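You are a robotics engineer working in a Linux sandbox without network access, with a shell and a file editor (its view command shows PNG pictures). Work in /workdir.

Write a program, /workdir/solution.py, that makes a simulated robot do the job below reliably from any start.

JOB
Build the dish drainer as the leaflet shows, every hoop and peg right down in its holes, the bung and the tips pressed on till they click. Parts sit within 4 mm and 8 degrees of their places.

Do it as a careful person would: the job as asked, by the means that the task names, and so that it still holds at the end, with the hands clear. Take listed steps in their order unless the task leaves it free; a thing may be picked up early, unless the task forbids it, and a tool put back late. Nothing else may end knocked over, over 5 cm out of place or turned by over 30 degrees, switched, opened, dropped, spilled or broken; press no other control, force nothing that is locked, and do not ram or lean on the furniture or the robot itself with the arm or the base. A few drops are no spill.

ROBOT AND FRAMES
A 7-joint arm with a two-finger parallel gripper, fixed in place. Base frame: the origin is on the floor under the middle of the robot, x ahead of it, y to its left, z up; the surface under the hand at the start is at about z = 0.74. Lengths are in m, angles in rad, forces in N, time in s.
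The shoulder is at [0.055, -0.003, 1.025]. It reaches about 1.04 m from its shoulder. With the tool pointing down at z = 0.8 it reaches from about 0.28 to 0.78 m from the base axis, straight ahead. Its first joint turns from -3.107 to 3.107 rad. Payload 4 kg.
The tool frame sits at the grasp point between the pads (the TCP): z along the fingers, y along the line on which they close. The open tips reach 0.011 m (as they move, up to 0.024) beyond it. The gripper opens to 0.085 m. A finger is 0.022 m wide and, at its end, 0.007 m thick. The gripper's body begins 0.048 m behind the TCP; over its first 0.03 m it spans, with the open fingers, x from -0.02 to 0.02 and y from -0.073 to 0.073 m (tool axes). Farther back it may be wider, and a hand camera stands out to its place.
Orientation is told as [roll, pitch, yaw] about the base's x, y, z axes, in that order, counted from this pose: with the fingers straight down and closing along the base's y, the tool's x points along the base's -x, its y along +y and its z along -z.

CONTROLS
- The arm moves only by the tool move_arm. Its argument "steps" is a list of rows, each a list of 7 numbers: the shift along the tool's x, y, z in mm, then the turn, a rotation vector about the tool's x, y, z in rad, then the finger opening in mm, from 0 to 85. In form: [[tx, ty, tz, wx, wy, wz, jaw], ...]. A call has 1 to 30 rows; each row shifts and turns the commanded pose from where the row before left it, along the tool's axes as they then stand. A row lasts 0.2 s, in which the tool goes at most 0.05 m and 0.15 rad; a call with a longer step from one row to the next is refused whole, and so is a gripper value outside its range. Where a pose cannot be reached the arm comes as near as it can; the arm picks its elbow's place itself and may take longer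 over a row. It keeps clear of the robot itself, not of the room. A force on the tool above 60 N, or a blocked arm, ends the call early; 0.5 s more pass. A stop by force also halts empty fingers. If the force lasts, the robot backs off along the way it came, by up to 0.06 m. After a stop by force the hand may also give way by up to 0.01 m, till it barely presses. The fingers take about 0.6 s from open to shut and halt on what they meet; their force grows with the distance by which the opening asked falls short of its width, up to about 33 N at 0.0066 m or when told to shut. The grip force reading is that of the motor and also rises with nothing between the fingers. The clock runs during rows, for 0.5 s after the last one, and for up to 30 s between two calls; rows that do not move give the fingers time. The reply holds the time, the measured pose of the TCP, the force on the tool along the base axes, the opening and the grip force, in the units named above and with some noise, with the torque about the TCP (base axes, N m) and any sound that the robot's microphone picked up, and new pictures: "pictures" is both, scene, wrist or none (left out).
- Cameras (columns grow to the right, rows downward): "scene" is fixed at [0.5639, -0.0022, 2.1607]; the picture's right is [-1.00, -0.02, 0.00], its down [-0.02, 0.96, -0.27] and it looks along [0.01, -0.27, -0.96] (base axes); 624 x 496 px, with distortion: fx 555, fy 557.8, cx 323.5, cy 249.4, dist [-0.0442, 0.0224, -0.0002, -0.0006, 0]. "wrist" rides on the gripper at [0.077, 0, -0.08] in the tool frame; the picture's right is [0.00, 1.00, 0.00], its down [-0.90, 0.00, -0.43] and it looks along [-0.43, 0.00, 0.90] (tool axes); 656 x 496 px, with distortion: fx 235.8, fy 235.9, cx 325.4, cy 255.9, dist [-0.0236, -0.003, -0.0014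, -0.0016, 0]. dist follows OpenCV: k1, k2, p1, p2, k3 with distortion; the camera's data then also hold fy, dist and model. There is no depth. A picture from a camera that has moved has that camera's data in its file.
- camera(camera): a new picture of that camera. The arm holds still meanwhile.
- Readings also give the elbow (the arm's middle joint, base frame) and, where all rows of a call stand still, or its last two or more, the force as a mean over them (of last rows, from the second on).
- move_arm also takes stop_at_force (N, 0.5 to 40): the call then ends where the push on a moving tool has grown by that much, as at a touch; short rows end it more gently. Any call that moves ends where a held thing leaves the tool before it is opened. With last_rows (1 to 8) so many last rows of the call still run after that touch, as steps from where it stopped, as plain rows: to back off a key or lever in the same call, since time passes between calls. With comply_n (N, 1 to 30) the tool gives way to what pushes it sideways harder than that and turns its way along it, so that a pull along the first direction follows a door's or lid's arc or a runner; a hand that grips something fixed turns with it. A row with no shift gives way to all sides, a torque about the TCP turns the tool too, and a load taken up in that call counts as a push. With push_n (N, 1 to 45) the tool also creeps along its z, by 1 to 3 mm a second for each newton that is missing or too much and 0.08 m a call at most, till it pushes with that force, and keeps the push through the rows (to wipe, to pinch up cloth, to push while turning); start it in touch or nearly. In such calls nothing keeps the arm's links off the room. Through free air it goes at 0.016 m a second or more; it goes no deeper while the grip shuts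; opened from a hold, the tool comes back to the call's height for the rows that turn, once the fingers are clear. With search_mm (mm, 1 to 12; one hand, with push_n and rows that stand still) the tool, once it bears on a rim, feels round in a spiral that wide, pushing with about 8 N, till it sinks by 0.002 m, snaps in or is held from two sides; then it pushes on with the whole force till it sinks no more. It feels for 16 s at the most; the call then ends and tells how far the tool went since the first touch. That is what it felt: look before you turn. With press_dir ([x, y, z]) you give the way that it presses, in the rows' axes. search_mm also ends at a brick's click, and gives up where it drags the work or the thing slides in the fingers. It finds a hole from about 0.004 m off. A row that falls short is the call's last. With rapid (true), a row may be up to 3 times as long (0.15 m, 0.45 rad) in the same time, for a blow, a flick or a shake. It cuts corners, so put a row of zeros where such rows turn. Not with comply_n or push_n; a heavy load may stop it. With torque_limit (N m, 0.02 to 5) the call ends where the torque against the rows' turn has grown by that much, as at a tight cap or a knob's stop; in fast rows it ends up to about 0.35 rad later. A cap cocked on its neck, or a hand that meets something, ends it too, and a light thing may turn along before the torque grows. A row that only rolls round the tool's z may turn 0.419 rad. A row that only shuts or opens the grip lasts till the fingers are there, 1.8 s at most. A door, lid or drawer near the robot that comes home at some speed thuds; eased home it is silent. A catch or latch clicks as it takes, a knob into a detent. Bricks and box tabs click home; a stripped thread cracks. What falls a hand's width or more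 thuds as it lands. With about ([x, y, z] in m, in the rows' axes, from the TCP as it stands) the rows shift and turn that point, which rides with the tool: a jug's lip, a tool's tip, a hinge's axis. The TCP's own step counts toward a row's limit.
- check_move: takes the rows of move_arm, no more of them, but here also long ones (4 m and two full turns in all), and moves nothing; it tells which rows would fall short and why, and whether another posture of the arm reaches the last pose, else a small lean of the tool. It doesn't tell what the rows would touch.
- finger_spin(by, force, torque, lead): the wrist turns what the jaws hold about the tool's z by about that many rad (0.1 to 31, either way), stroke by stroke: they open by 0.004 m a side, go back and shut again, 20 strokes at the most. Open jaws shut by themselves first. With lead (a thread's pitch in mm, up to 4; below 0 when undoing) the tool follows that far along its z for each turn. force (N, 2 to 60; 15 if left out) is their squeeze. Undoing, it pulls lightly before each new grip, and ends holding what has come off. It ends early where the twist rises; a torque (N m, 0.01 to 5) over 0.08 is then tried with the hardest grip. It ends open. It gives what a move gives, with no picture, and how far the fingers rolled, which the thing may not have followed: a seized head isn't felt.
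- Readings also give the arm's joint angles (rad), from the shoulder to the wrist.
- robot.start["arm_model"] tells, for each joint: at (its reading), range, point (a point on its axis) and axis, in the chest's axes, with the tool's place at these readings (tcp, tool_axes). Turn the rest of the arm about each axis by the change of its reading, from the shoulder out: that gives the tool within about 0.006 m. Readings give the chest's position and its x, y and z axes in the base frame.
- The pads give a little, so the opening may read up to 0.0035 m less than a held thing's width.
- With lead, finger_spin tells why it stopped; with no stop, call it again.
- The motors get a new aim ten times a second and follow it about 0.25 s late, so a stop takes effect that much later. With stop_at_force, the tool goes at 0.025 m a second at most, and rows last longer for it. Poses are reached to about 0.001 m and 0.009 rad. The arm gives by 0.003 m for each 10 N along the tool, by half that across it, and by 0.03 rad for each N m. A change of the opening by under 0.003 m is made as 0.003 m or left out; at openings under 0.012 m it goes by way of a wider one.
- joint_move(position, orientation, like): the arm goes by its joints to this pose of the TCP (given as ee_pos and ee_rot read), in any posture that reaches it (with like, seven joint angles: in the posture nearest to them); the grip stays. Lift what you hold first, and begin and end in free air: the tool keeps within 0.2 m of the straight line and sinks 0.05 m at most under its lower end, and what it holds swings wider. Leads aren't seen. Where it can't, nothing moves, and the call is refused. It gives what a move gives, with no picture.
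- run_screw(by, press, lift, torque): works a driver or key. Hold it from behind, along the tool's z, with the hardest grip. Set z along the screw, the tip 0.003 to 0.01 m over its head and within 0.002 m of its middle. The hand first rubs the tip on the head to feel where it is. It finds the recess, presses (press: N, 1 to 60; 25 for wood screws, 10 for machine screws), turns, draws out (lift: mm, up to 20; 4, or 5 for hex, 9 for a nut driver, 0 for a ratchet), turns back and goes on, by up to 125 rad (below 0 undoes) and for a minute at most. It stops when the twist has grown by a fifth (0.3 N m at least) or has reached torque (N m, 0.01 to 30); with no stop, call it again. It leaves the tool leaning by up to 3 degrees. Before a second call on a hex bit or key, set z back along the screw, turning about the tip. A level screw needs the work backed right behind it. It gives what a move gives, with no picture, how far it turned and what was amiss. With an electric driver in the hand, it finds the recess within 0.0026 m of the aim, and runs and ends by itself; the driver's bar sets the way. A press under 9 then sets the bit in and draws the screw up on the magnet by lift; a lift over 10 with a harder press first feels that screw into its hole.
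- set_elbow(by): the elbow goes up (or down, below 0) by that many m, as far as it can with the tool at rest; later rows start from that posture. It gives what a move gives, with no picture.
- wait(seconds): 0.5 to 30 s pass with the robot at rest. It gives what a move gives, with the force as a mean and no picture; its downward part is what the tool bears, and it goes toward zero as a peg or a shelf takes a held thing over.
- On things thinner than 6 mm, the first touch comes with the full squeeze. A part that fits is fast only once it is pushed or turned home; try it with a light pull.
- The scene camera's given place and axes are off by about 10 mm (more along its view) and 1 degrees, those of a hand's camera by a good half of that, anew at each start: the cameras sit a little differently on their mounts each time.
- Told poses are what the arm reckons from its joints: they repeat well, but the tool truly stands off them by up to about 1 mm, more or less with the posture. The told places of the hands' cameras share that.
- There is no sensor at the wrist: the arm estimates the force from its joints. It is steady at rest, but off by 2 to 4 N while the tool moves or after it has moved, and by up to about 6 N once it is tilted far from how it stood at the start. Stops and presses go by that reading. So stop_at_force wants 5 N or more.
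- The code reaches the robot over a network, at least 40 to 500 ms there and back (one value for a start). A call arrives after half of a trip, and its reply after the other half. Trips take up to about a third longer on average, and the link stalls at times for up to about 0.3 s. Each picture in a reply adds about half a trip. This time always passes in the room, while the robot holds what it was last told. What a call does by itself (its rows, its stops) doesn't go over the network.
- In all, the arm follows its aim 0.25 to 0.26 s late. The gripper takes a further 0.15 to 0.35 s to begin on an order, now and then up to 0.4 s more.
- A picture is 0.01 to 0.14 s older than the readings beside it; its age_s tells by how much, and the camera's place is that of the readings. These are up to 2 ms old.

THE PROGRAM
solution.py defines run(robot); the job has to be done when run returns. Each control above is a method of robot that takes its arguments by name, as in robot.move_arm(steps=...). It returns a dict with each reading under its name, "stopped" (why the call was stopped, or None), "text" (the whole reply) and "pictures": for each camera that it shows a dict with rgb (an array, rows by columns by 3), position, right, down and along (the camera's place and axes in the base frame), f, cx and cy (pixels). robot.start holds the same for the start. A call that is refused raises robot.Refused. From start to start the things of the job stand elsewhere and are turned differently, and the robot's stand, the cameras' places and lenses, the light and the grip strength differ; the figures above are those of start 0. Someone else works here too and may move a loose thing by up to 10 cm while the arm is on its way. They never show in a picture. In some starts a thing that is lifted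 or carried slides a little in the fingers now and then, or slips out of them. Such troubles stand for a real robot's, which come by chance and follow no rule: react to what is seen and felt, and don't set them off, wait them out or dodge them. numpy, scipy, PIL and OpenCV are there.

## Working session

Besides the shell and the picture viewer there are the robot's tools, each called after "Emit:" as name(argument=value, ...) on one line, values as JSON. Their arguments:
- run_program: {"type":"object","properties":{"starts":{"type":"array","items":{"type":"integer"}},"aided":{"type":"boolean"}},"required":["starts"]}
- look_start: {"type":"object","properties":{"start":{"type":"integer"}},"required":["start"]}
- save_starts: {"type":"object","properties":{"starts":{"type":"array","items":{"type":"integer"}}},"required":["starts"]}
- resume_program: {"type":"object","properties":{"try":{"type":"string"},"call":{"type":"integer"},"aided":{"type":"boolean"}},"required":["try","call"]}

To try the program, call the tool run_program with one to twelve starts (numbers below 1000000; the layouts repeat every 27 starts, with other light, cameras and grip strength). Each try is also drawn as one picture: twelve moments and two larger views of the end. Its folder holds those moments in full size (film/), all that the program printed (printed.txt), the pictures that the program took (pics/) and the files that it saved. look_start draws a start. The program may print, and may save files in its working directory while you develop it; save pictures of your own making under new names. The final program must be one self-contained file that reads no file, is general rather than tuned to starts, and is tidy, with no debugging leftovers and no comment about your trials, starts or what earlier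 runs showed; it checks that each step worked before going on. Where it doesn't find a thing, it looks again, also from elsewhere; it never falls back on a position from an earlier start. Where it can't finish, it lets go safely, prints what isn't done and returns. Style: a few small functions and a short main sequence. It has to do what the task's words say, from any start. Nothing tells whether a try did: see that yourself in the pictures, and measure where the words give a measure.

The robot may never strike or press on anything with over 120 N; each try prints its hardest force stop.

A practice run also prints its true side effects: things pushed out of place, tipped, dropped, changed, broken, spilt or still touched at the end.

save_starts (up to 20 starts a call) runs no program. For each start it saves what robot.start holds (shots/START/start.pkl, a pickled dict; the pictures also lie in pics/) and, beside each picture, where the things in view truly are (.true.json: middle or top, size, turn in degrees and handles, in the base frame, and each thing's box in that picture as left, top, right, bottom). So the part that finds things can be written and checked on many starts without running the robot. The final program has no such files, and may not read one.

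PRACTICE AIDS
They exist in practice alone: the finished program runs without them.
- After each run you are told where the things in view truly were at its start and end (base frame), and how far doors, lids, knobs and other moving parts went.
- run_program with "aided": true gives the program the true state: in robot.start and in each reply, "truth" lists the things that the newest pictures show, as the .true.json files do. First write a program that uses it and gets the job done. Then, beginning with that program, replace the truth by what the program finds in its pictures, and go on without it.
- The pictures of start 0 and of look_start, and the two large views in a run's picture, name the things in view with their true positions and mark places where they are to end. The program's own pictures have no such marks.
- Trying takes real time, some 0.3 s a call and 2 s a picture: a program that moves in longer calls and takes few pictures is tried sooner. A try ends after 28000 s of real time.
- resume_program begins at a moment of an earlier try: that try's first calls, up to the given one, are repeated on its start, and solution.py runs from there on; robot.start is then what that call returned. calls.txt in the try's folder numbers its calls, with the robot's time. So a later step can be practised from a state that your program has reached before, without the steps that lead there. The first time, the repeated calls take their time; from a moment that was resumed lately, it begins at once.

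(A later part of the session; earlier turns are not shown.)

View /workdir/tmp/a.png

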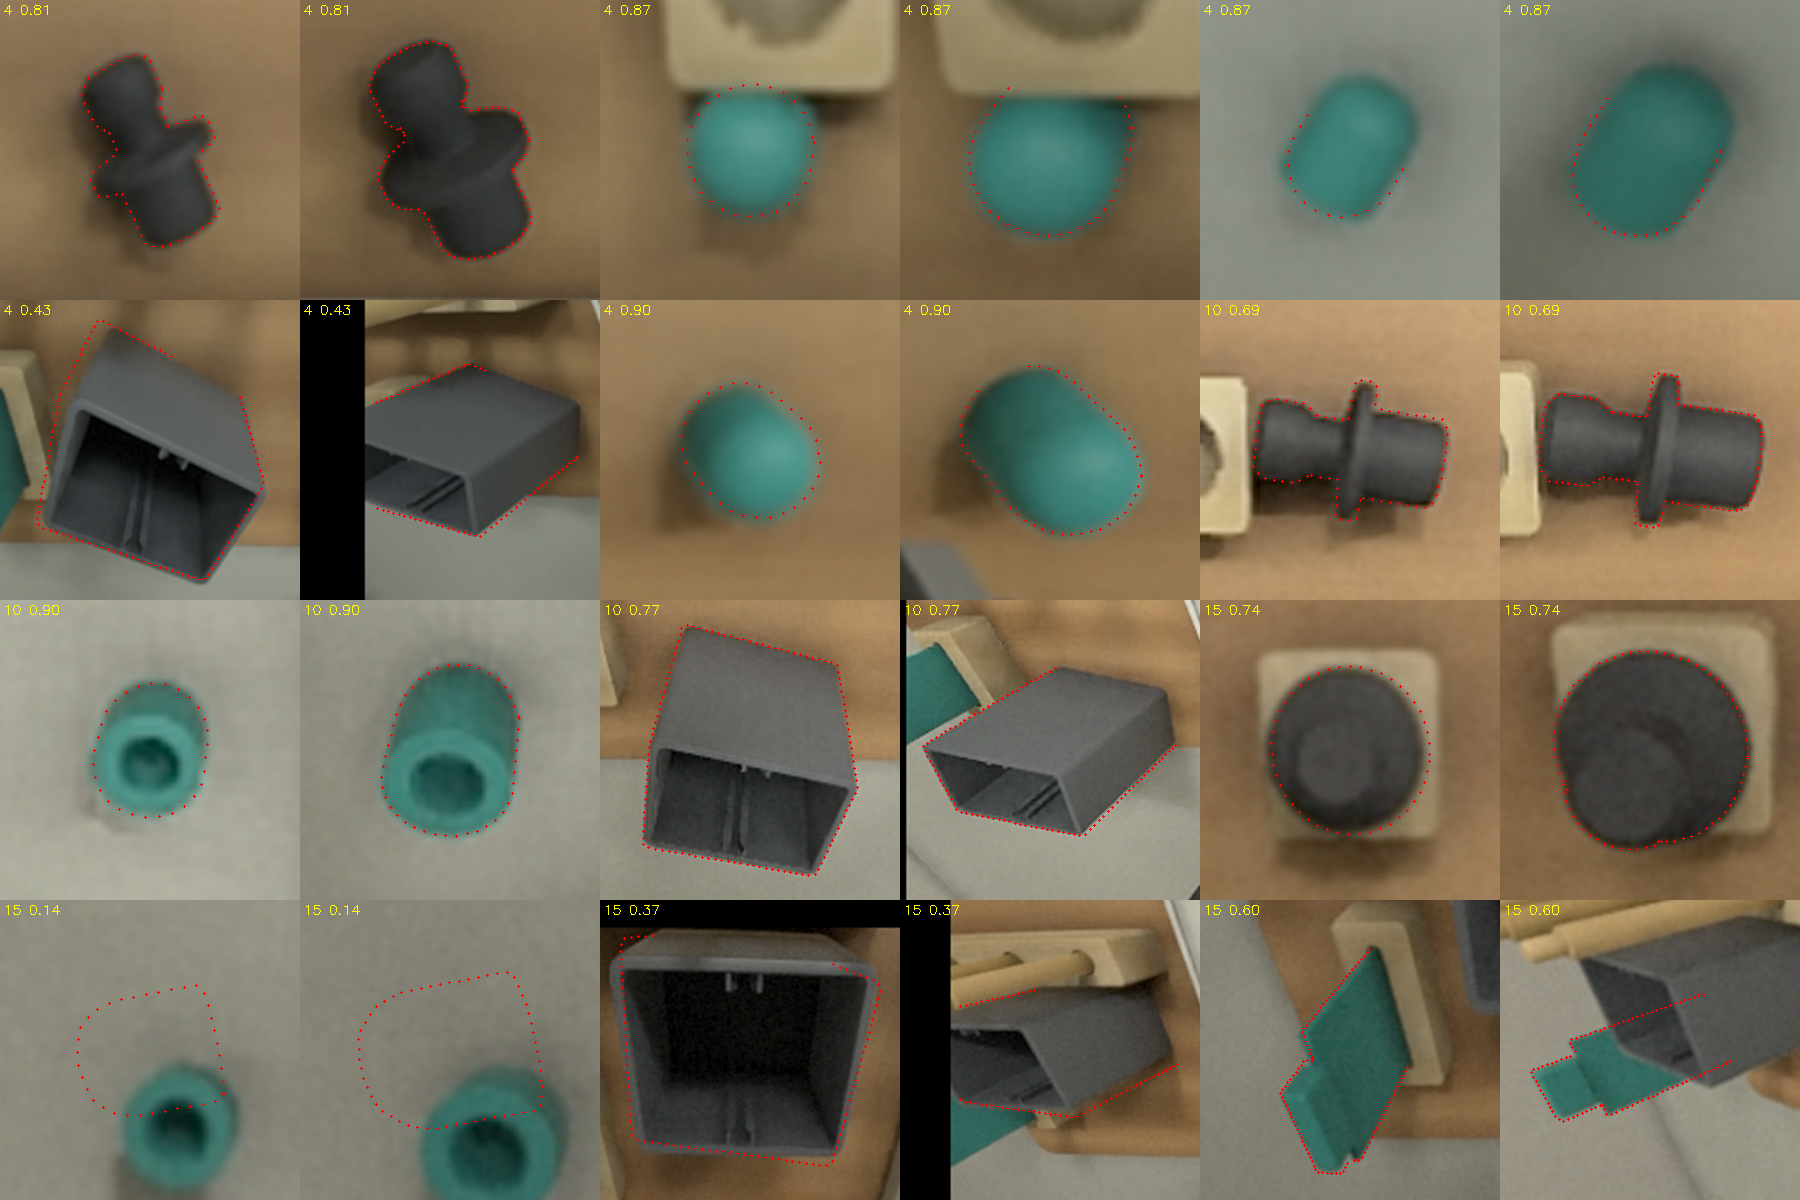

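```bash
cd /workdir; ls; ls src tmp runs; wc -l src/*.py; cat src/build.py; cat src/p1_geometry.py src/p2_kit.py
```

```text
pics
runs
shots
solution.py
src
start0
tmp
runs:
002_start1
004_start3
005_start3
006_start10
006_start15
006_start4
007_start22
008_start3

src:
build.py
p1_geometry.py
p2_kit.py
p3_camera.py
p4_fit.py
p5_hand.py
p6_plan.py

tmp:
a.png
b.png
ba.py
base.py
c.png
cal_006_start10.npy
cal_006_start15.npy
cal_006_start4.npy
cal_007_start22.npy
geo.py
he10.npy
he15.npy
he4.npy
lib.py
m0.png
m1.png
meas.py
mont.py
show.py
t1.py
t10.py
t2.py
t3.py
t4.py
t5.py
t6.py
t7.py
t8.py
t9.py
w0.png
w1.png
    5 src/build.py
   84 src/p1_geometry.py
  135 src/p2_kit.py
  126 src/p3_camera.py
  104 src/p4_fit.py
  101 src/p5_hand.py
  103 src/p6_plan.py
  658 total
import sys,glob
code=''.join(open(f).read() for f in sorted(glob.glob('/workdir/src/p[0-9]*.py')))
if __name__=='__main__':
    extra=''.join(open('/workdir/src/'+f).read() for f in sys.argv[1:])
    open('/workdir/solution.py','w').write(code.rstrip('\n')+'\n'+('\n\n'+extra if extra else ''))
"""Builds the dish drainer. Lengths are in mm; a pose is a 4 x 4 matrix in the base frame."""
import itertools

import cv2
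import numpy as np
from scipy.optimize import least_squares
from scipy.spatial.transform import Rotation

inv, norm, rad = np.linalg.inv, np.linalg.norm, np.radians


class Trouble(Exception):
    """A step did not work out."""


# ---------------------------------------------------------------- geometry

def pose(place=(0, 0, 0), rotvec=(0, 0, 0)):
    matrix = np.eye(4)
    matrix[:3, :3] = cv2.Rodrigues(np.array(rotvec, float))[0]
    matrix[:3, 3] = place
    return matrix


def shift(x=0, y=0, z=0):
    return pose((x, y, z))


def turn(x=0, y=0, z=0):
    """A rotation vector in degrees, as a pose."""
    return pose(rotvec=rad([x, y, z]))


def apply(matrix, points):
    return np.asarray(points, float) @ matrix[:3, :3].T + matrix[:3, 3]


def rotvec(matrix):
    return Rotation.from_matrix(matrix[:3, :3]).as_rotvec()


def lean(matrix):
    """The angle of a pose's z axis from the upright, in degrees."""
    return np.degrees(np.arccos(np.clip(matrix[2, 2], -1, 1)))


def between(a, b, spacing):
    return np.linspace(a, b, int(norm(np.subtract(b, a)) / spacing) + 2)


def lathe(*profile):
    """Surface points of a convex solid of revolution, from its (radius, height) profile."""
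    rings = np.vstack([between(a, b, 4) for a, b in zip(profile, profile[1:])])
    angles = np.linspace(0, 2 * np.pi, 20, endpoint=False)
    return np.array([(r * np.cos(a), r * np.sin(a), z) for r, z in rings for a in angles])


def rod(a, b, radius):
    along = np.subtract(b, a)
    slope = pose(a, (0, np.arctan2(along[0], along[2]), 0))
    return apply(slope, lathe((radius, 0), (radius, norm(along))))


def block(low, high, spacing=6):
    """Surface points of a box."""
    grid = np.stack(np.meshgrid(*[between(a, b, spacing) for a, b in zip(low, high)]), -1)
    return grid[(np.isclose(grid, low) | np.isclose(grid, high)).any(-1)]


def corners(boxes):
    """The eight corners of each (low, high) box."""
    return np.array([list(itertools.product(*zip(*box))) for box in boxes], float)


def box_gap(boxes, points):
    """How far the points keep outside the boxes; negative where one is inside."""
    if not len(points):
        return np.inf
    gaps = np.full((len(boxes), len(points)), -np.inf)
    for axis in range(3):
        along = points[:, axis]
        gaps = np.maximum(gaps, np.maximum(boxes[:, 0, axis, None] - along, along - boxes[:, 1, axis, None]))
    return gaps.min()


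# ---------------------------------------------------------------- the kit
# The tray's frame: origin in the middle of its top, x along it to the right, y away from the robot.

TRAY_HEIGHT = 774
BOARD, TABLE = -24, -34
HOLES = np.array([(30, 72, 22), (-135, 72, 10), (-5, 72, 10)]
                 + [(-145 + 30 * i, y, 10) for y in (15, -75) for i in range(6)]
                 + [(x, y, 16) for y in (-5, -75) for x in (65, 140)], float)  # x, y, diameter
FIXTURES = np.array([
    [(-900, -265, -80), (570, 500, TABLE)], [(-400, -228, -80), (400, 124, BOARD)],
    [(-170, -105, -80), (170, 105, 0)],  # tray, then its four rims
    [(-170, -105, -80), (170, -100, 4)], [(-170, 100, -80), (170, 105, 4)],
    [(-170, -105, -80), (-165, 105, 4)], [(165, -105, -80), (170, 105, 4)],
    [(-369, 24, -80), (-211, 48, 21)], [(-388, -146, -80), (-196, -32, 17)],  # hoop racks
    [(203, -69, -80), (381, -39, 16)], [(333, 13, -80), (359, 79, 4)],  # peg and divider racks
    [(115, -175, -80), (145, -145, -8)],  # bung holder
    [(660, -600, -80), (900, 500, 900)],  # wall
], float)
LEAFLET = apply(shift(0, 115, TABLE) @ turn(x=-30), block((-330, 0, 0), (270, 1, 300), 14))
TOOL_DOWN = turn(y=180)


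def finger_reach(opening):
    """How far the fingertips stand beyond the TCP."""
    return 11 + 0.93 * (np.sqrt(57.2 ** 2 - (opening / 2 - 4.9) ** 2) - 43.1)


def hand_boxes(opening):
    """The hand as boxes in the tool's frame: the fingers tightly, the rest with a margin."""
    half, tip = opening / 2, finger_reach(opening)
    finger = [(11, half, half + 7.5, tip - 38, tip), (11, half, half + 14.5, tip - 45, tip - 7),
              (20, half, half + 35, tip - 62, tip - 39), (20, half / 2, min(half + 50, 77), tip - 82, tip - 62)]
    boxes = [[(-x, y0, z0), (x, y1, z1)] for x, y0, y1, z0, z1 in finger]
    boxes += [[(-x, -y1, z0), (x, -y0, z1)] for x, y0, y1, z0, z1 in finger]
    boxes += [[(-22, -30, -90), (22, 30, -46)], [(-22, -75, -95), (22, 75, -56)], [(-40, -42, -110), (40, 42, -62)],
              [(-66, -26, -126), (-30, 26, -76)], [(-50, -50, -340), (50, 50, -98)],
              [(40, -20, -128), (109, 20, -66)], [(40, -50, -175), (90, 50, -120)]]
    return np.array(boxes, float)


class Grip:
    """A way to hold a part. `tool` is the tool's pose in the part's frame; a firm grip bears a push."""

    def __init__(self, tool, width, spot, cost, firm):
        self.tool, self.width, self.spot, self.cost, self.firm = tool, width, spot, cost, firm


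def grips(point, width, spins, pitches=(0,), rolls=(0,), spots=((0, 12),), cost=0, firm=True):
    """Grips on `point`; a spot is where it lies on the pads: (to the side, in from the tips)."""
    found = []
    for spin, pitch, roll, (side, depth) in itertools.product(spins, pitches, rolls, spots):
        spot = (side, 0, finger_reach(width) - depth)
        tool = shift(*point) @ turn(z=spin) @ turn(x=roll) @ turn(y=pitch) @ TOOL_DOWN @ inv(shift(*spot))
        found.append(Grip(tool, width, spot, cost + abs(side) / 8 + max(0, 10 - depth) / 5, firm))
    return found


class Kind:
    """A kind of part: convex pieces in a frame with the origin at its foot and z up as it is fitted."""

    def __init__(self, name, pieces, paint, holds, entry, rests=(), spins=(0, 180), click=False):
        self.name, self.pieces, self.paint, self.spins, self.click = name, pieces, paint, spins, click
        self.entry = entry  # how far it slides into its seat
        self.points = np.vstack(pieces)
        self.boxes = np.array([(piece.min(0), piece.max(0)) for piece in pieces])
        self.middle = np.array([0, 0, self.points[:, 2].max() / 2])
        self.grips = [g for g in holds if box_gap(hand_boxes(g.width + 3), apply(inv(g.tool), self.points)) > 0.9]
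        self.rests = [self.resting(rest) for rest in rests]

    def resting(self, attitude):
        """The pose with this attitude on the plane z = 0, with the middle over the origin."""
        centred = attitude @ shift(*-self.middle)
        return shift(z=-apply(centred, self.points)[:, 2].min()) @ centred


def hoop(name, span, height):
    bend = [(span - 20 + 20 * np.cos(a), 0, height - 23 + 20 * np.sin(a)) for a in rad([0, 30, 60, 90])]
    side = [(span, 0, 0)] + bend
    path = side + [(-x, y, z) for x, y, z in side[::-1]]
    holds = grips((0, 0, height - 3), 6, (0, 180), rolls=range(-40, 41, 10))
    return Kind(name, [rod(a, b, 3) for a, b in zip(path, path[1:])], None, holds, entry=20)


ROUND, SLANTS = range(0, 360, 15), range(-30, 31, 10)
STEEP = [sign * pitch for pitch in (35, 45) for sign in (1, -1)]
ACROSS = [sign * pitch for pitch in (75, 90, 105) for sign in (1, -1)]
CORNERS = [(side, depth) for side in (-6, -3, 0, 3, 6) for depth in (3, 5, 7)]
TEAL, DARK = (-1, 1, 0), (-0.4, -0.4, -0.2)

TALL_HOOP, PLATE_HOOP = hoop('tall hoop', 65, 144), hoop('plate hoop', 45, 99)
PEG = Kind('peg', [lathe((5, 0), (6, 1), (6, 108)), lathe((4, 108), (4, 119), (3, 120))], None,
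           grips((0, 0, 98), 12, ROUND, SLANTS), entry=20, spins=ROUND)
DIVIDER = Kind('divider', [block((-1.5, -23, 0), (1.5, 23, 88)), block((-4, -14, 88), (4, 14, 106))], TEAL,
               grips((0, 0, 98), 8, (90, 270), range(-40, 41, 10), spots=[(0, 9)]), entry=86)
CUP = Kind('cup', [np.vstack([lathe((3, 0), (3, 90)) + (x, y, 0) for x in (-35, 35) for y in (-24, 24)]
                             + [block((-35, -27, 0), (35, 27, 90), 9), block((-38, -24, 0), (38, 24, 90), 9)])], DARK,
           grips((0, 0, 76), 54, (0, 180), SLANTS) + grips((0, 0, 76), 76, (90, 270), SLANTS, cost=0.5),
           entry=15, rests=[turn()])
BUNG = Kind('bung', [lathe((8, 0), (9, 1), (9, 16)), lathe((14, 16), (14, 20)), lathe((6, 20), (6, 28)),
                     lathe((6, 27), (8, 30), (8, 37), (6, 39))], DARK,
            grips((0, 0, 33), 16, ROUND, SLANTS, spots=[(0, 10), (0, 7)])
            + grips((0, 0, 33), 16, (0, 180), STEEP + ACROSS, spots=CORNERS, firm=False)
            + grips((0, 0, 6), 18, (0, 180), ACROSS, spots=CORNERS, firm=False)
            + grips((0, 0, 18), 28, (0, 180), ACROSS, spots=[(0, 8)], cost=1, firm=False),
            entry=16, rests=[turn(), turn(y=90), turn(y=72), turn(y=108)], spins=ROUND, click=True)
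TIP = Kind('tip', [lathe((9, 0), (9, 14), (8, 17.5), (6, 20), (3.5, 21))], TEAL,
           grips((0, 0, 8), 18, ROUND, range(-20, 21, 10), spots=[(0, 5), (0, 3)])
           + grips((0, 0, 10), 18, (0, 180), STEEP + ACROSS, spots=CORNERS, firm=False)
           + grips((0, 0, 7), 18, ROUND, (125, 135, 145), spots=CORNERS, firm=False),
           entry=12, rests=[turn(), turn(y=90), turn(y=180)], spins=ROUND, click=True)


class Part:
    """One part: `seat` is where it belongs and `rack` where it is packed, both in the tray's frame."""

    def __init__(self, kind, seat, rack=None):
        self.kind, self.seat, self.rack = kind, seat, rack
        self.pose, self.done = None, False

    def points(self):
        return apply(self.pose, self.kind.points)


def leaflet_steps():
    """The parts in the leaflet's order; among equals, so that none is carried over another."""
    pegs = [(65, -5), (65, -75), (140, -5), (140, -75)]
    steps = [Part(BUNG, shift(30, 72, -16)), Part(CUP, shift(115, 62, -15)),
             Part(DIVIDER, shift(115, 62, -11), shift(345.5, 46, -20)),
             Part(TALL_HOOP, shift(-70, 72, -20), shift(-290, 36, -20))]
    steps += [Part(PLATE_HOOP, shift(5 - 30 * i, -30, -20) @ turn(z=90), shift(-212 - 32 * i, -89, -20) @ turn(z=90))
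              for i in range(6)]
    steps += [Part(PEG, shift(x, y, -20), shift(223 + 46 * i, -54, -20)) for i, (x, y) in enumerate(pegs)]
    return steps + [Part(TIP, shift(x, y, 88)) for x, y in pegs]
```

```bash
cd /workdir; cat src/p3_camera.py src/p4_fit.py
```

```text
# ---------------------------------------------------------------- pictures

class View:
    """A picture with its camera; `mount` corrects the camera's told pose."""

    def __init__(self, picture, tool=None, opening=85, mount=np.eye(4)):
        self.rgb = picture['rgb'].astype(np.float32)
        self.told = shift(*np.multiply(picture['position'], 1000))
        self.told[:3, :3] = np.transpose([picture['right'], picture['down'], picture['along']])
        self.focal = np.array([picture['f'], picture.get('fy', picture['f'])])
        self.centre = np.array([picture['cx'], picture['cy']])
        self.dist = np.array(picture.get('dist', np.zeros(5)), float)
        self.tool, self.opening = tool, opening
        self.mount(mount)

    def mount(self, correction):
        self.pose = self.told @ correction
        self.inverse = inv(self.pose)

    def project(self, points):
        local = apply(self.inverse, points)
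        depth = np.maximum(local[..., 2], 1)
        x, y = np.clip(local[..., 0] / depth, -2, 2), np.clip(local[..., 1] / depth, -2, 2)
        k1, k2, p1, p2, k3 = self.dist
        r = x * x + y * y
        bulge = 1 + np.polyval([k3, k2, k1, 0], np.minimum(r, 3.5))
        bent = (x * bulge + 2 * p1 * x * y + p2 * (r + 2 * x * x), y * bulge + p1 * (r + 2 * y * y) + 2 * p2 * x * y)
        return np.stack(bent, -1) * self.focal + self.centre

    def on_level(self, pixels, height):
        """Where the rays through the pixels meet a level plane."""
        unit = ((np.asarray(pixels, float) - self.centre) / self.focal).reshape(-1, 1, 2)
        flat = cv2.undistortPoints(unit, np.eye(3), self.dist).reshape(-1, 2)
        rays = np.c_[flat, np.ones(len(flat))] @ self.pose[:3, :3].T
        return self.pose[:3, 3] + rays * (height - self.pose[2, 3]) / np.minimum(rays[:, 2:], -1e-3)

    def silhouette(self, pieces):
        """The pixels that these convex pieces cover."""
        mask = np.zeros(self.rgb.shape[:2], np.uint8)
        for piece in pieces:
            hull = cv2.convexHull(np.round(self.project(piece) * 8).astype(np.int32))
            cv2.fillConvexPoly(mask, hull, 1, shift=3)
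        return mask


def sample(image, pixels):
    pixels = np.asarray(pixels, np.float32)
    return cv2.remap(image, pixels[..., 0], pixels[..., 1], cv2.INTER_LINEAR)


def hole_points(tray):
    return apply(tray, HOLES * (1, 1, 0))


def spot_tray(view):
    """The tray's rough pose from the pattern of its holes, or None."""
    grey = cv2.GaussianBlur(view.rgb.mean(2), (0, 0), 0.7)
    ground = cv2.morphologyEx(grey, cv2.MORPH_CLOSE, np.ones((13, 13), np.uint8))
    _, _, stats, centres = cv2.connectedComponentsWithStats((grey < 0.82 * ground).astype(np.uint8))
    small = (stats[:, 4] >= 3) & (stats[:, 2:4].max(1) < 22) & (stats[:, 4] > 0.45 * stats[:, 2] * stats[:, 3])
    if small.sum() < 12:
        return None
    spots = view.on_level(centres[small], TRAY_HEIGHT)[:, :2] @ (1, 1j)
    model = HOLES[:, :2] @ (1, 1j)
    best = (11, None)
    for a, b in ((3, 8), (9, 14), (4, 13), (7, 18), (10, 17), (1, 16)):
        lengths = np.abs(spots[:, None] - spots) / abs(model[b] - model[a])
        for i, j in np.argwhere(np.abs(lengths - 1) < 0.05):
            placed = spots[i] + (model - model[a]) * (spots[j] - spots[i]) / (model[b] - model[a])
            hits = (np.abs(placed[:, None] - spots).min(1) < 3.5).sum()
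            if hits > best[0]:
                best = (hits, placed)
    if best[1] is None:
        return None
    spin = np.angle(np.vdot(model - model.mean(), best[1] - best[1].mean()))
    origin = best[1].mean() - model.mean() * np.exp(1j * spin)
    return pose((origin.real, origin.imag, TRAY_HEIGHT), (0, 0, spin))


def hole_centre(view, guess, diameter):
    """The middle of an empty hole near `guess`, or None where it is not in plain view."""
    grid = np.stack([*np.meshgrid(*[np.linspace(-1.2, 1.2, 61)] * 2), np.zeros((61, 61))], -1)
    radius, basis = norm(grid, axis=-1), grid + (0, 0, 1)
    for limit in (1.0, 0.85, 0.7, 0.7):
        patch = sample(view.rgb, view.project(guess + grid * diameter)).mean(2) + 1
        ring = (radius > limit) & (radius < limit + 0.2)
        shade = patch / np.maximum(basis @ np.linalg.lstsq(basis[ring], patch[ring], rcond=None)[0], 1)
        weight = np.clip((0.96 - shade) / 0.1, 0, 1) * (radius < limit)
        if weight.sum() < 150:
            return None
        guess = guess + diameter * np.tensordot(weight, grid, 2) / weight.sum()
    size = 2 * np.sqrt(weight.sum() / np.pi) * 0.04
    return guess if shade[ring].std() < 0.04 and 0.85 < size < 1.15 else None


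def seen_holes(view, tray):
    """The numbers and the measured places of the holes in view."""
    found = [(i, hole_centre(view, point, HOLES[i, 2])) for i, point in enumerate(hole_points(tray))]
    found = [(i, point) for i, point in found if point is not None]
    return [i for i, _ in found], np.array([point for _, point in found]).reshape(-1, 3)


def adjust(views, tray):
    """Fits the camera's mount and the tray's pose to the holes seen from several sides."""
    def unpack(x):
        return pose(x[:3], x[3:6] / 200), tray @ pose(x[6:9], (0, 0, x[9] / 200))

    def errors(x):
        mount, placed = unpack(x)
        for view in views:
            view.mount(mount)
        misses = [view.project(hole_points(placed)[ids]) - pixels for view, ids, pixels in sightings]
        return np.r_[np.concatenate(misses).ravel(), x / 40]

    x = np.zeros(10)
    for view in views:
        view.mount(np.eye(4))
    for _ in range(4):
        holes = [(view, *seen_holes(view, unpack(x)[1])) for view in views]
        sightings = [(view, ids, view.project(points)) for view, ids, points in holes]
        x = least_squares(errors, x, loss='soft_l1', f_scale=0.5).x
    if sum(len(ids) >= 6 for _, ids, _ in sightings) < 4 or np.median(np.abs(errors(x))) > 0.6:
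        raise Trouble('the holes of the tray do not match')
    return unpack(x)


# ---------------------------------------------------------------- finding parts in pictures

def hidden(view, points, solids):
    """Which points lie outside the picture or behind the hand or a solid; a solid is (frame, boxes)."""
    pixels = view.project(points)
    unseen = ((pixels < 4) | (pixels > np.array(view.rgb.shape[1::-1]) - 5)).any(1)
    for frame, boxes in solids + [(view.tool, hand_boxes(view.opening)[:11])]:
        eye, ends = apply(inv(frame), view.pose[:3, 3]), apply(inv(frame), points)
        rays = ends - eye + 1e-9
        low, high = (boxes[:, 0, None] - eye) / rays, (boxes[:, 1, None] - eye) / rays
        enter, leave = np.minimum(low, high).max(-1), np.maximum(low, high).min(-1)
        unseen |= ((enter < leave) & (leave > 0) & (enter < 1 - 1.5 / norm(rays, axis=1))).any(0)
    return unseen


def outline(view, kind, placed, solids):
    """Visible points on a part's outline (in its own frame) and their outward normals in the picture."""
    points, normals, hulls = [], [], []
    for piece in kind.pieces:
        pixels = view.project(apply(placed, piece))
        ring = cv2.convexHull(pixels.astype(np.float32), returnPoints=False)[:, 0]
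        ring = np.r_[ring, ring[0]]
        sides = np.diff(pixels[ring], axis=0)
        lengths = norm(sides, axis=1) + 1e-9
        run, outward = np.r_[0, np.cumsum(lengths)], sides[:, ::-1] * (1, -1) / lengths[:, None]
        marks = np.arange(0.01, run[-1], max(2, run[-1] / 120))
        points.append(np.transpose([np.interp(marks, run, axis) for axis in piece[ring].T]))
        normals.append(outward[np.searchsorted(run, marks) - 1])
        hulls.append((outward, (outward * pixels[ring[:-1]]).sum(1)))
    points, normals = np.vstack(points), np.vstack(normals)
    beyond = view.project(apply(placed, points)) + normals
    covered = np.any([(beyond @ outward.T < offsets).all(1) for outward, offsets in hulls], axis=0)
    keep = ~covered & ~hidden(view, apply(placed, points), solids)
    return points[keep], normals[keep]


def nearest_edges(view, pixels, normals, paint, reach):
    """For each pixel, how far out along its normal the part's edge lies, and how clear it is (0 to 1)."""
    steps = np.arange(-reach - 1, reach + 1.01, 0.5)
    colours = sample(view.rgb, pixels[:, None] + steps[:, None] * normals[:, None])
    change = (colours[:, :-3] - colours[:, 3:]) / (colours.mean((1, 2))[:, None, None] + 20)
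    contrast = np.maximum(change @ paint, 0) if paint else norm(change, axis=-1) / 1.7
    steps = steps[:-3] + 0.75
    peak = (contrast * np.exp(-0.5 * (steps / reach) ** 2))[:, 1:-1].argmax(1) + 1
    before, top, after = (contrast[np.arange(len(peak)), peak + k] for k in (-1, 0, 1))
    nudge = np.clip(0.5 * (after - before) / np.maximum(2 * top - before - after, 1e-6), -1, 1)
    return steps[peak] + nudge * 0.5, np.clip(top / 0.08 - 0.3, 0, 1)


def fit(kind, prior, pivot, spread, views, solids, reaches=(6, 4, 2.5, 2), carried=False):
    """Fits a part's outline to the edges in the views. Returns its pose and the share of the outline found.

    The part may leave `prior` by about `spread` (three mm, three degrees) along the axes of `pivot`.
    If it is `carried`, these poses are in the tool's frame.
    """
    def placed(x, view=None):
        own = pivot @ pose(x[:3], rad(x[3:])) @ inv(pivot) @ prior
        return view.tool @ own if carried and view else own

    x, spread, support = np.zeros(6), np.array(spread, float), 0
    for reach in reaches:
        normal, pull, found, total = np.diag(1 / spread ** 2), -x / spread ** 2, 0, 0
        for view in views:
            points, normals = outline(view, kind, placed(x, view), solids)
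            if len(points) < 6:
                continue
            pixels = view.project(apply(placed(x, view), points))
            offsets, clear = nearest_edges(view, pixels, normals, kind.paint, reach)
            moved = [view.project(apply(placed(x + 0.1 * axis, view), points)) for axis in np.eye(6)]
            slopes = ((np.array(moved) - pixels) * normals).sum(-1) / 0.1
            weights = clear / (1 + (3 * offsets / reach) ** 2) * min(1, 25 / len(points)) / 0.4 ** 2
            normal, pull = normal + slopes * weights @ slopes.T, pull + slopes * weights @ offsets
            found, total = found + (clear * np.exp(-0.5 * (offsets / 0.8) ** 2)).sum(), total + len(points)
        x, support = x + np.linalg.solve(normal, pull), found / max(total, 25)
    return placed(x), support


def ground(tray, point):
    """The height of the table, the board or the tray under a point."""
    x, y, _ = apply(inv(tray), point)
    tops = [high[2] for low, high in FIXTURES[:3] if low[0] < x < high[0] and low[1] < y < high[1]]
    return tray[2, 3] + max(tops, default=TABLE)


def fit_resting(kind, prior, views, solids, reaches=(6, 4, 2.5, 2), freedom=8):
    """Fits a part that rests on something: it may shift and spin, and rock a little."""
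    pivot = pose(apply(prior, kind.middle), (0, 0, np.arctan2(-prior[0, 1], prior[1, 1])))
    rock = 5 if kind is BUNG and lean(prior) > 45 else 1
    return fit(kind, prior, pivot, (freedom, freedom, 1.5, 1, rock, 2 * freedom), views, solids, reaches)


def identify(kind, point, views, tray, solids):
    """How a part lies near `point`: the best of all its resting poses, and the share of its outline found."""
    guesses = []
    for rest in kind.rests:
        symmetric = kind.spins is ROUND and not 45 < lean(rest) < 135
        for spin in range(0, 1 if symmetric else 360, 30):
            guess = shift(*point[:2], ground(tray, point)) @ turn(z=spin) @ rest
            guesses.append(fit_resting(kind, guess, views, solids, (12, 8, 5, 3), 15))
    guesses.sort(key=lambda guess: -guess[1])
    return max((fit_resting(kind, guess, views, solids, (3, 2, 2, 2)) for guess, _ in guesses[:5]),
               key=lambda guess: guess[1])
```

```bash
cd /workdir; cat src/p5_hand.py src/p6_plan.py; cat tmp/lib.py
```

```text
# ---------------------------------------------------------------- the arm

SHOULDER = np.array([55, -3, 1025])
UPPER_ARM, FOREARM, WRIST = 421, 314, 310
NEAREST, FARTHEST = 285, 716


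def wrist_offset(tool):
    return tool[:3, 3] - WRIST * tool[:3, 2] - SHOULDER


def wrist_joints(tool):
    """The last two joint angles with the elbow up, or None out of comfortable reach."""
    offset = wrist_offset(tool)
    distance, out = norm(offset), norm(offset[:2])
    if not NEAREST <= distance <= FARTHEST or out < 150:
        return None
    dip = np.arccos((distance ** 2 + FOREARM ** 2 - UPPER_ARM ** 2) / (2 * distance * FOREARM))
    slope = np.arctan2(offset[2], out) - dip
    forearm = np.r_[offset[:2] / out * np.cos(slope), np.sin(slope)] @ tool[:3, :3]
    bend, twist = np.arccos(np.clip(forearm[2], -1, 1)), np.arctan2(-forearm[1], forearm[0])
    return (bend, twist) if 0.25 < bend < 1.95 and abs(twist) < 2.6 else None


def within_reach(tool):
    """The pose, moved level towards or away from the shoulder as far as the arm needs."""
    offset = wrist_offset(tool)
    low, high = np.sqrt(np.maximum(np.array([NEAREST + 2, FARTHEST - 2]) ** 2 - offset[2] ** 2, 160 ** 2))
    out = norm(offset[:2])
    return shift(*offset[:2] * (np.clip(out, low, high) / out - 1)) @ tool


def heading_and_tilt(tool):
    """Splits an attitude into a turn about the upright and a tilt (a level rotation vector)."""
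    axis = np.cross((0, 0, -1), tool[:3, 2])
    tilt = axis / max(norm(axis), 1e-9) * rad(lean(tool @ TOOL_DOWN))
    return rotvec(pose(rotvec=-tilt) @ tool @ TOOL_DOWN)[2], tilt


def glide(start, goal, step=30, long_way=False):
    """Poses in a straight line from start to goal, each within one row of the last."""
    (h0, t0), (h1, t1) = heading_and_tilt(start), heading_and_tilt(goal)
    spin = (h1 - h0 + np.pi) % (2 * np.pi) - np.pi
    spin -= long_way * np.sign(spin) * 2 * np.pi
    line = goal[:3, 3] - start[:3, 3]
    count = int(max(norm(line) / step, (abs(spin) + norm(t1 - t0)) / 0.13)) + 1
    return [pose(start[:3, 3] + s * line, t0 + s * (t1 - t0)) @ pose(rotvec=(0, 0, h0 + s * spin)) @ TOOL_DOWN
            for s in np.arange(1, count + 1) / count]


class Hand:
    """The arm and gripper. `aim` follows the commanded pose, `pose` is the measured one."""

    def __init__(self, robot):
        self.robot, self.jaw, self.mount = robot, 85, np.eye(4)
        self.read(robot.start)
        self.aim = self.pose

    def read(self, reply):
        self.reply, self.width = reply, reply['gripper_width'] * 1000
        self.force = np.array(reply['ft_force'])
        attitude = Rotation.from_euler('xyz', reply['ee_rot']).as_rotvec()
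        self.pose = pose(np.multiply(reply['ee_pos'], 1000), attitude) @ TOOL_DOWN

    def follow(self, poses, **options):
        """Goes through the poses; returns why the arm stopped early, or None."""
        for first in range(0, len(poses), 30):
            chain = [self.aim] + poses[first:first + 30]
            steps = [inv(a) @ b for a, b in zip(chain, chain[1:])]
            rows = [[*map(float, step[:3, 3]), *map(float, rotvec(step)), float(self.jaw)] for step in steps]
            self.read(self.robot.move_arm(steps=rows, **options))
            self.track(chain[-1])
            if self.reply['stopped']:
                return self.reply['stopped']
        return None

    def track(self, asked):
        """Estimates the commanded pose: the arm hunts round it a little and gives under a load."""
        load = self.force if norm(self.force) > 7 else np.zeros(3)
        miss = inv(asked) @ shift(*-0.4 * load) @ self.pose
        gain = 1 if norm(miss[:3, 3]) > 1.3 else 0.2
        self.aim = asked @ pose(miss[:3, 3] * gain, rotvec(miss) * (gain if not load.any() else 0))

    def move(self, goal, step=30, **options):
        return self.follow(glide(self.aim, goal, step), **options)

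    def open_to(self, opening):
        self.jaw = min(opening, 85)
        self.follow([self.aim])

    def look(self):
        self.read(self.robot.wait(seconds=0.5))
        picture = self.robot.camera(camera='wrist')['pictures']['wrist']
        return View(picture, self.pose, self.width, self.mount)

    def raise_elbow(self):
        if abs(self.reply['joint angles'][2]) > 0.6:
            self.read(self.robot.set_elbow(by=0.15))
            self.track(self.aim)


# ---------------------------------------------------------------- planning

def top_edges(low, high):
    ring = [(low[0], low[1]), (high[0], low[1]), (high[0], high[1]), (low[0], high[1]), (low[0], low[1])]
    return np.vstack([between((*a, high[2]), (*b, high[2]), 4) for a, b in zip(ring, ring[1:])])


EDGES = np.vstack([top_edges(*box) for box in FIXTURES[2:-1]] + [LEAFLET])


class Room:
    """Everything that the hand and the part `moved` have to keep clear of."""

    def __init__(self, tray, parts, moved=None):
        self.to_tray = inv(tray)
        others = [part.points() for part in parts if part is not moved and part.pose is not None]
        points = np.vstack([apply(tray, EDGES)] + others)
        self.points = points[np.unique(np.round(points / 2), axis=0, return_index=True)[1]]

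    def gap(self, frame, boxes):
        """The clearance of boxes given in `frame`."""
        local = apply(inv(frame), self.points)
        near = ((local > boxes[:, 0].min(0) - 15) & (local < boxes[:, 1].max(0) + 15)).all(1)
        tips = apply(self.to_tray @ frame, corners(boxes).reshape(-1, 3))
        return min(box_gap(boxes, local[near]), box_gap(FIXTURES, tips), 15)

    def access(self, tool, opening, lift):
        """The hand's clearance at a pose, backing off from it and lifting from it; -99 out of reach."""
        way = [tool, tool @ shift(z=-12), tool @ shift(z=-STAND_OFF), shift(z=lift) @ tool]
        if any(wrist_joints(step) is None for step in way):
            return -99
        boxes, least = hand_boxes(opening), 15
        for step in way:
            least = min(least, self.gap(step, boxes))
            if least < 0:
                break
        return least

    def route(self, start, goal, opening, held=None):
        """The lowest clear way: up, across and down. `held` is a part's kind and its pose in the tool."""
        boxes = hand_boxes(opening)

        def gap(tool):
            return min(self.gap(tool, boxes), self.gap(tool @ held[1], held[0].boxes) if held else 15)

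        need = min(gap(start) - 0.5, gap(goal) - 0.5, 12)
        best, low = (-np.inf, None), min(start[2, 3], goal[2, 3])
        for height, long_way in itertools.product(np.arange(low, 1100, 20), (False, True)):
            up, over = (within_reach(shift(z=max(0, height - end[2, 3])) @ end) for end in (start, goal))
            across = [within_reach(step) for step in glide(up, over, 22, long_way)]
            way = glide(start, up, 22) + across + glide(over, goal, 22)
            if any(wrist_joints(step) is None for step in way[1:-1]):
                continue
            spare = min(gap(step) - (12 if i in range(len(across)) and far(step, start, goal) else need)
                        for i, step in enumerate(way, len(across) + len(glide(over, goal, 22)) - len(way)))
            if spare >= 0:
                return way
            best = max(best, (spare, way), key=lambda option: option[0])
        if best[0] < -9:
            raise Trouble('there is no clear way')
        return best[1]


STAND_OFF = 32


def far(step, *ends):
    return all(norm(step[:2, 3] - end[:2, 3]) > 30 for end in ends)


def strain(tool):
    """How awkward a pose is for the arm."""
    return lean(tool @ TOOL_DOWN) / 25 + abs(wrist_joints(tool)[1]) / 3


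def best_carry(room, kind, start, goals, holds, sink):
    """The best (grip, opening, goal) to take a part from `start` to one of the goals, or None."""
    def rate(tool, opening, lift):
        if lean(tool @ TOOL_DOWN) > 58:
            return -99
        key = (*np.round(tool[:3].ravel(), 2), opening)
        if key not in rated:
            gap = room.access(tool, opening, lift)
            rated[key] = min(gap, 4) - strain(tool) if gap > 0.8 else -99
        return rated[key]

    rated, picks = {}, []
    for grip, slack in itertools.product(holds, (14, 7)):
        tool = start @ grip.tool
        if abs(tool[2, 1]) < 0.2 or kind.paint is None:
            opening = min(grip.width + slack, 85)
            picks.append((rate(tool, opening, 45) - grip.cost + slack / 10, grip, opening))
    best = (-50, None)
    for score, grip, opening in sorted(picks, key=lambda pick: -pick[0]):
        if score + 4 <= best[0]:
            break
        for goal in goals:
            total = score + rate(goal @ grip.tool, min(grip.width + 8, 85), sink + 12)
            if total > best[0]:
                best = (total, (grip, opening, goal))
    return best[1]

import sys,pickle,time,glob
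sys.path.insert(0,'/workdir/src')
import build
exec(build.code)
np.set_printoptions(precision=2,suppress=True,linewidth=160)
def oldview(run,f,mount=np.eye(4)):
    d=pickle.load(open(f'/workdir/runs/{run}/{f}.pkl','rb'))
    T=shift(*d['p']*1000);T[:3,:3]=d['R']
    return View(d['pic'],T,d['last']['gripper_width']*1000,mount)
def overlay(view,kind,T,solids=[],size=300,pad=12):
    pts,nr=outline(view,kind,T,solids); px=view.project(apply(T,kind.points))
    lo,hi=px.min(0)-pad,px.max(0)+pad; c=(lo+hi)/2; s=size/(hi-lo).max()
    M=np.array([[s,0,size/2-s*c[0]],[0,s,size/2-s*c[1]]])
    im=cv2.warpAffine(view.rgb,M,(size,size),flags=cv2.INTER_CUBIC)
    im=(255*(np.clip(im,0,255)/255)**0.75).astype(np.uint8)[...,::-1].copy()
    for q in view.project(apply(T,pts)): cv2.circle(im,tuple(np.round(M@np.r_[q,1]).astype(int).tolist()),1,(0,0,255),-1)
    return im
def sheet(ims,cols,name='/workdir/tmp/a.png'):
    ims=list(ims)
    while len(ims)%cols: ims.append(ims[0]*0)
    cv2.imwrite(name,np.vstack([np.hstack(ims[i:i+cols]) for i in range(0,len(ims),cols)]))
def label(im,t):
    cv2.putText(im,t,(3,14),0,0.45,(0,255,255),1); return im
def desc(T,tray=np.eye(4)):
    L=inv(tray)@T; return f"{np.round(L[:3,3],1)} lean {lean(L):.1f} dir {np.degrees(np.arctan2(L[1,2],L[0,2])):.0f} spin {np.degrees(np.arctan2(-L[0,1],L[1,1])):.1f}"
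```

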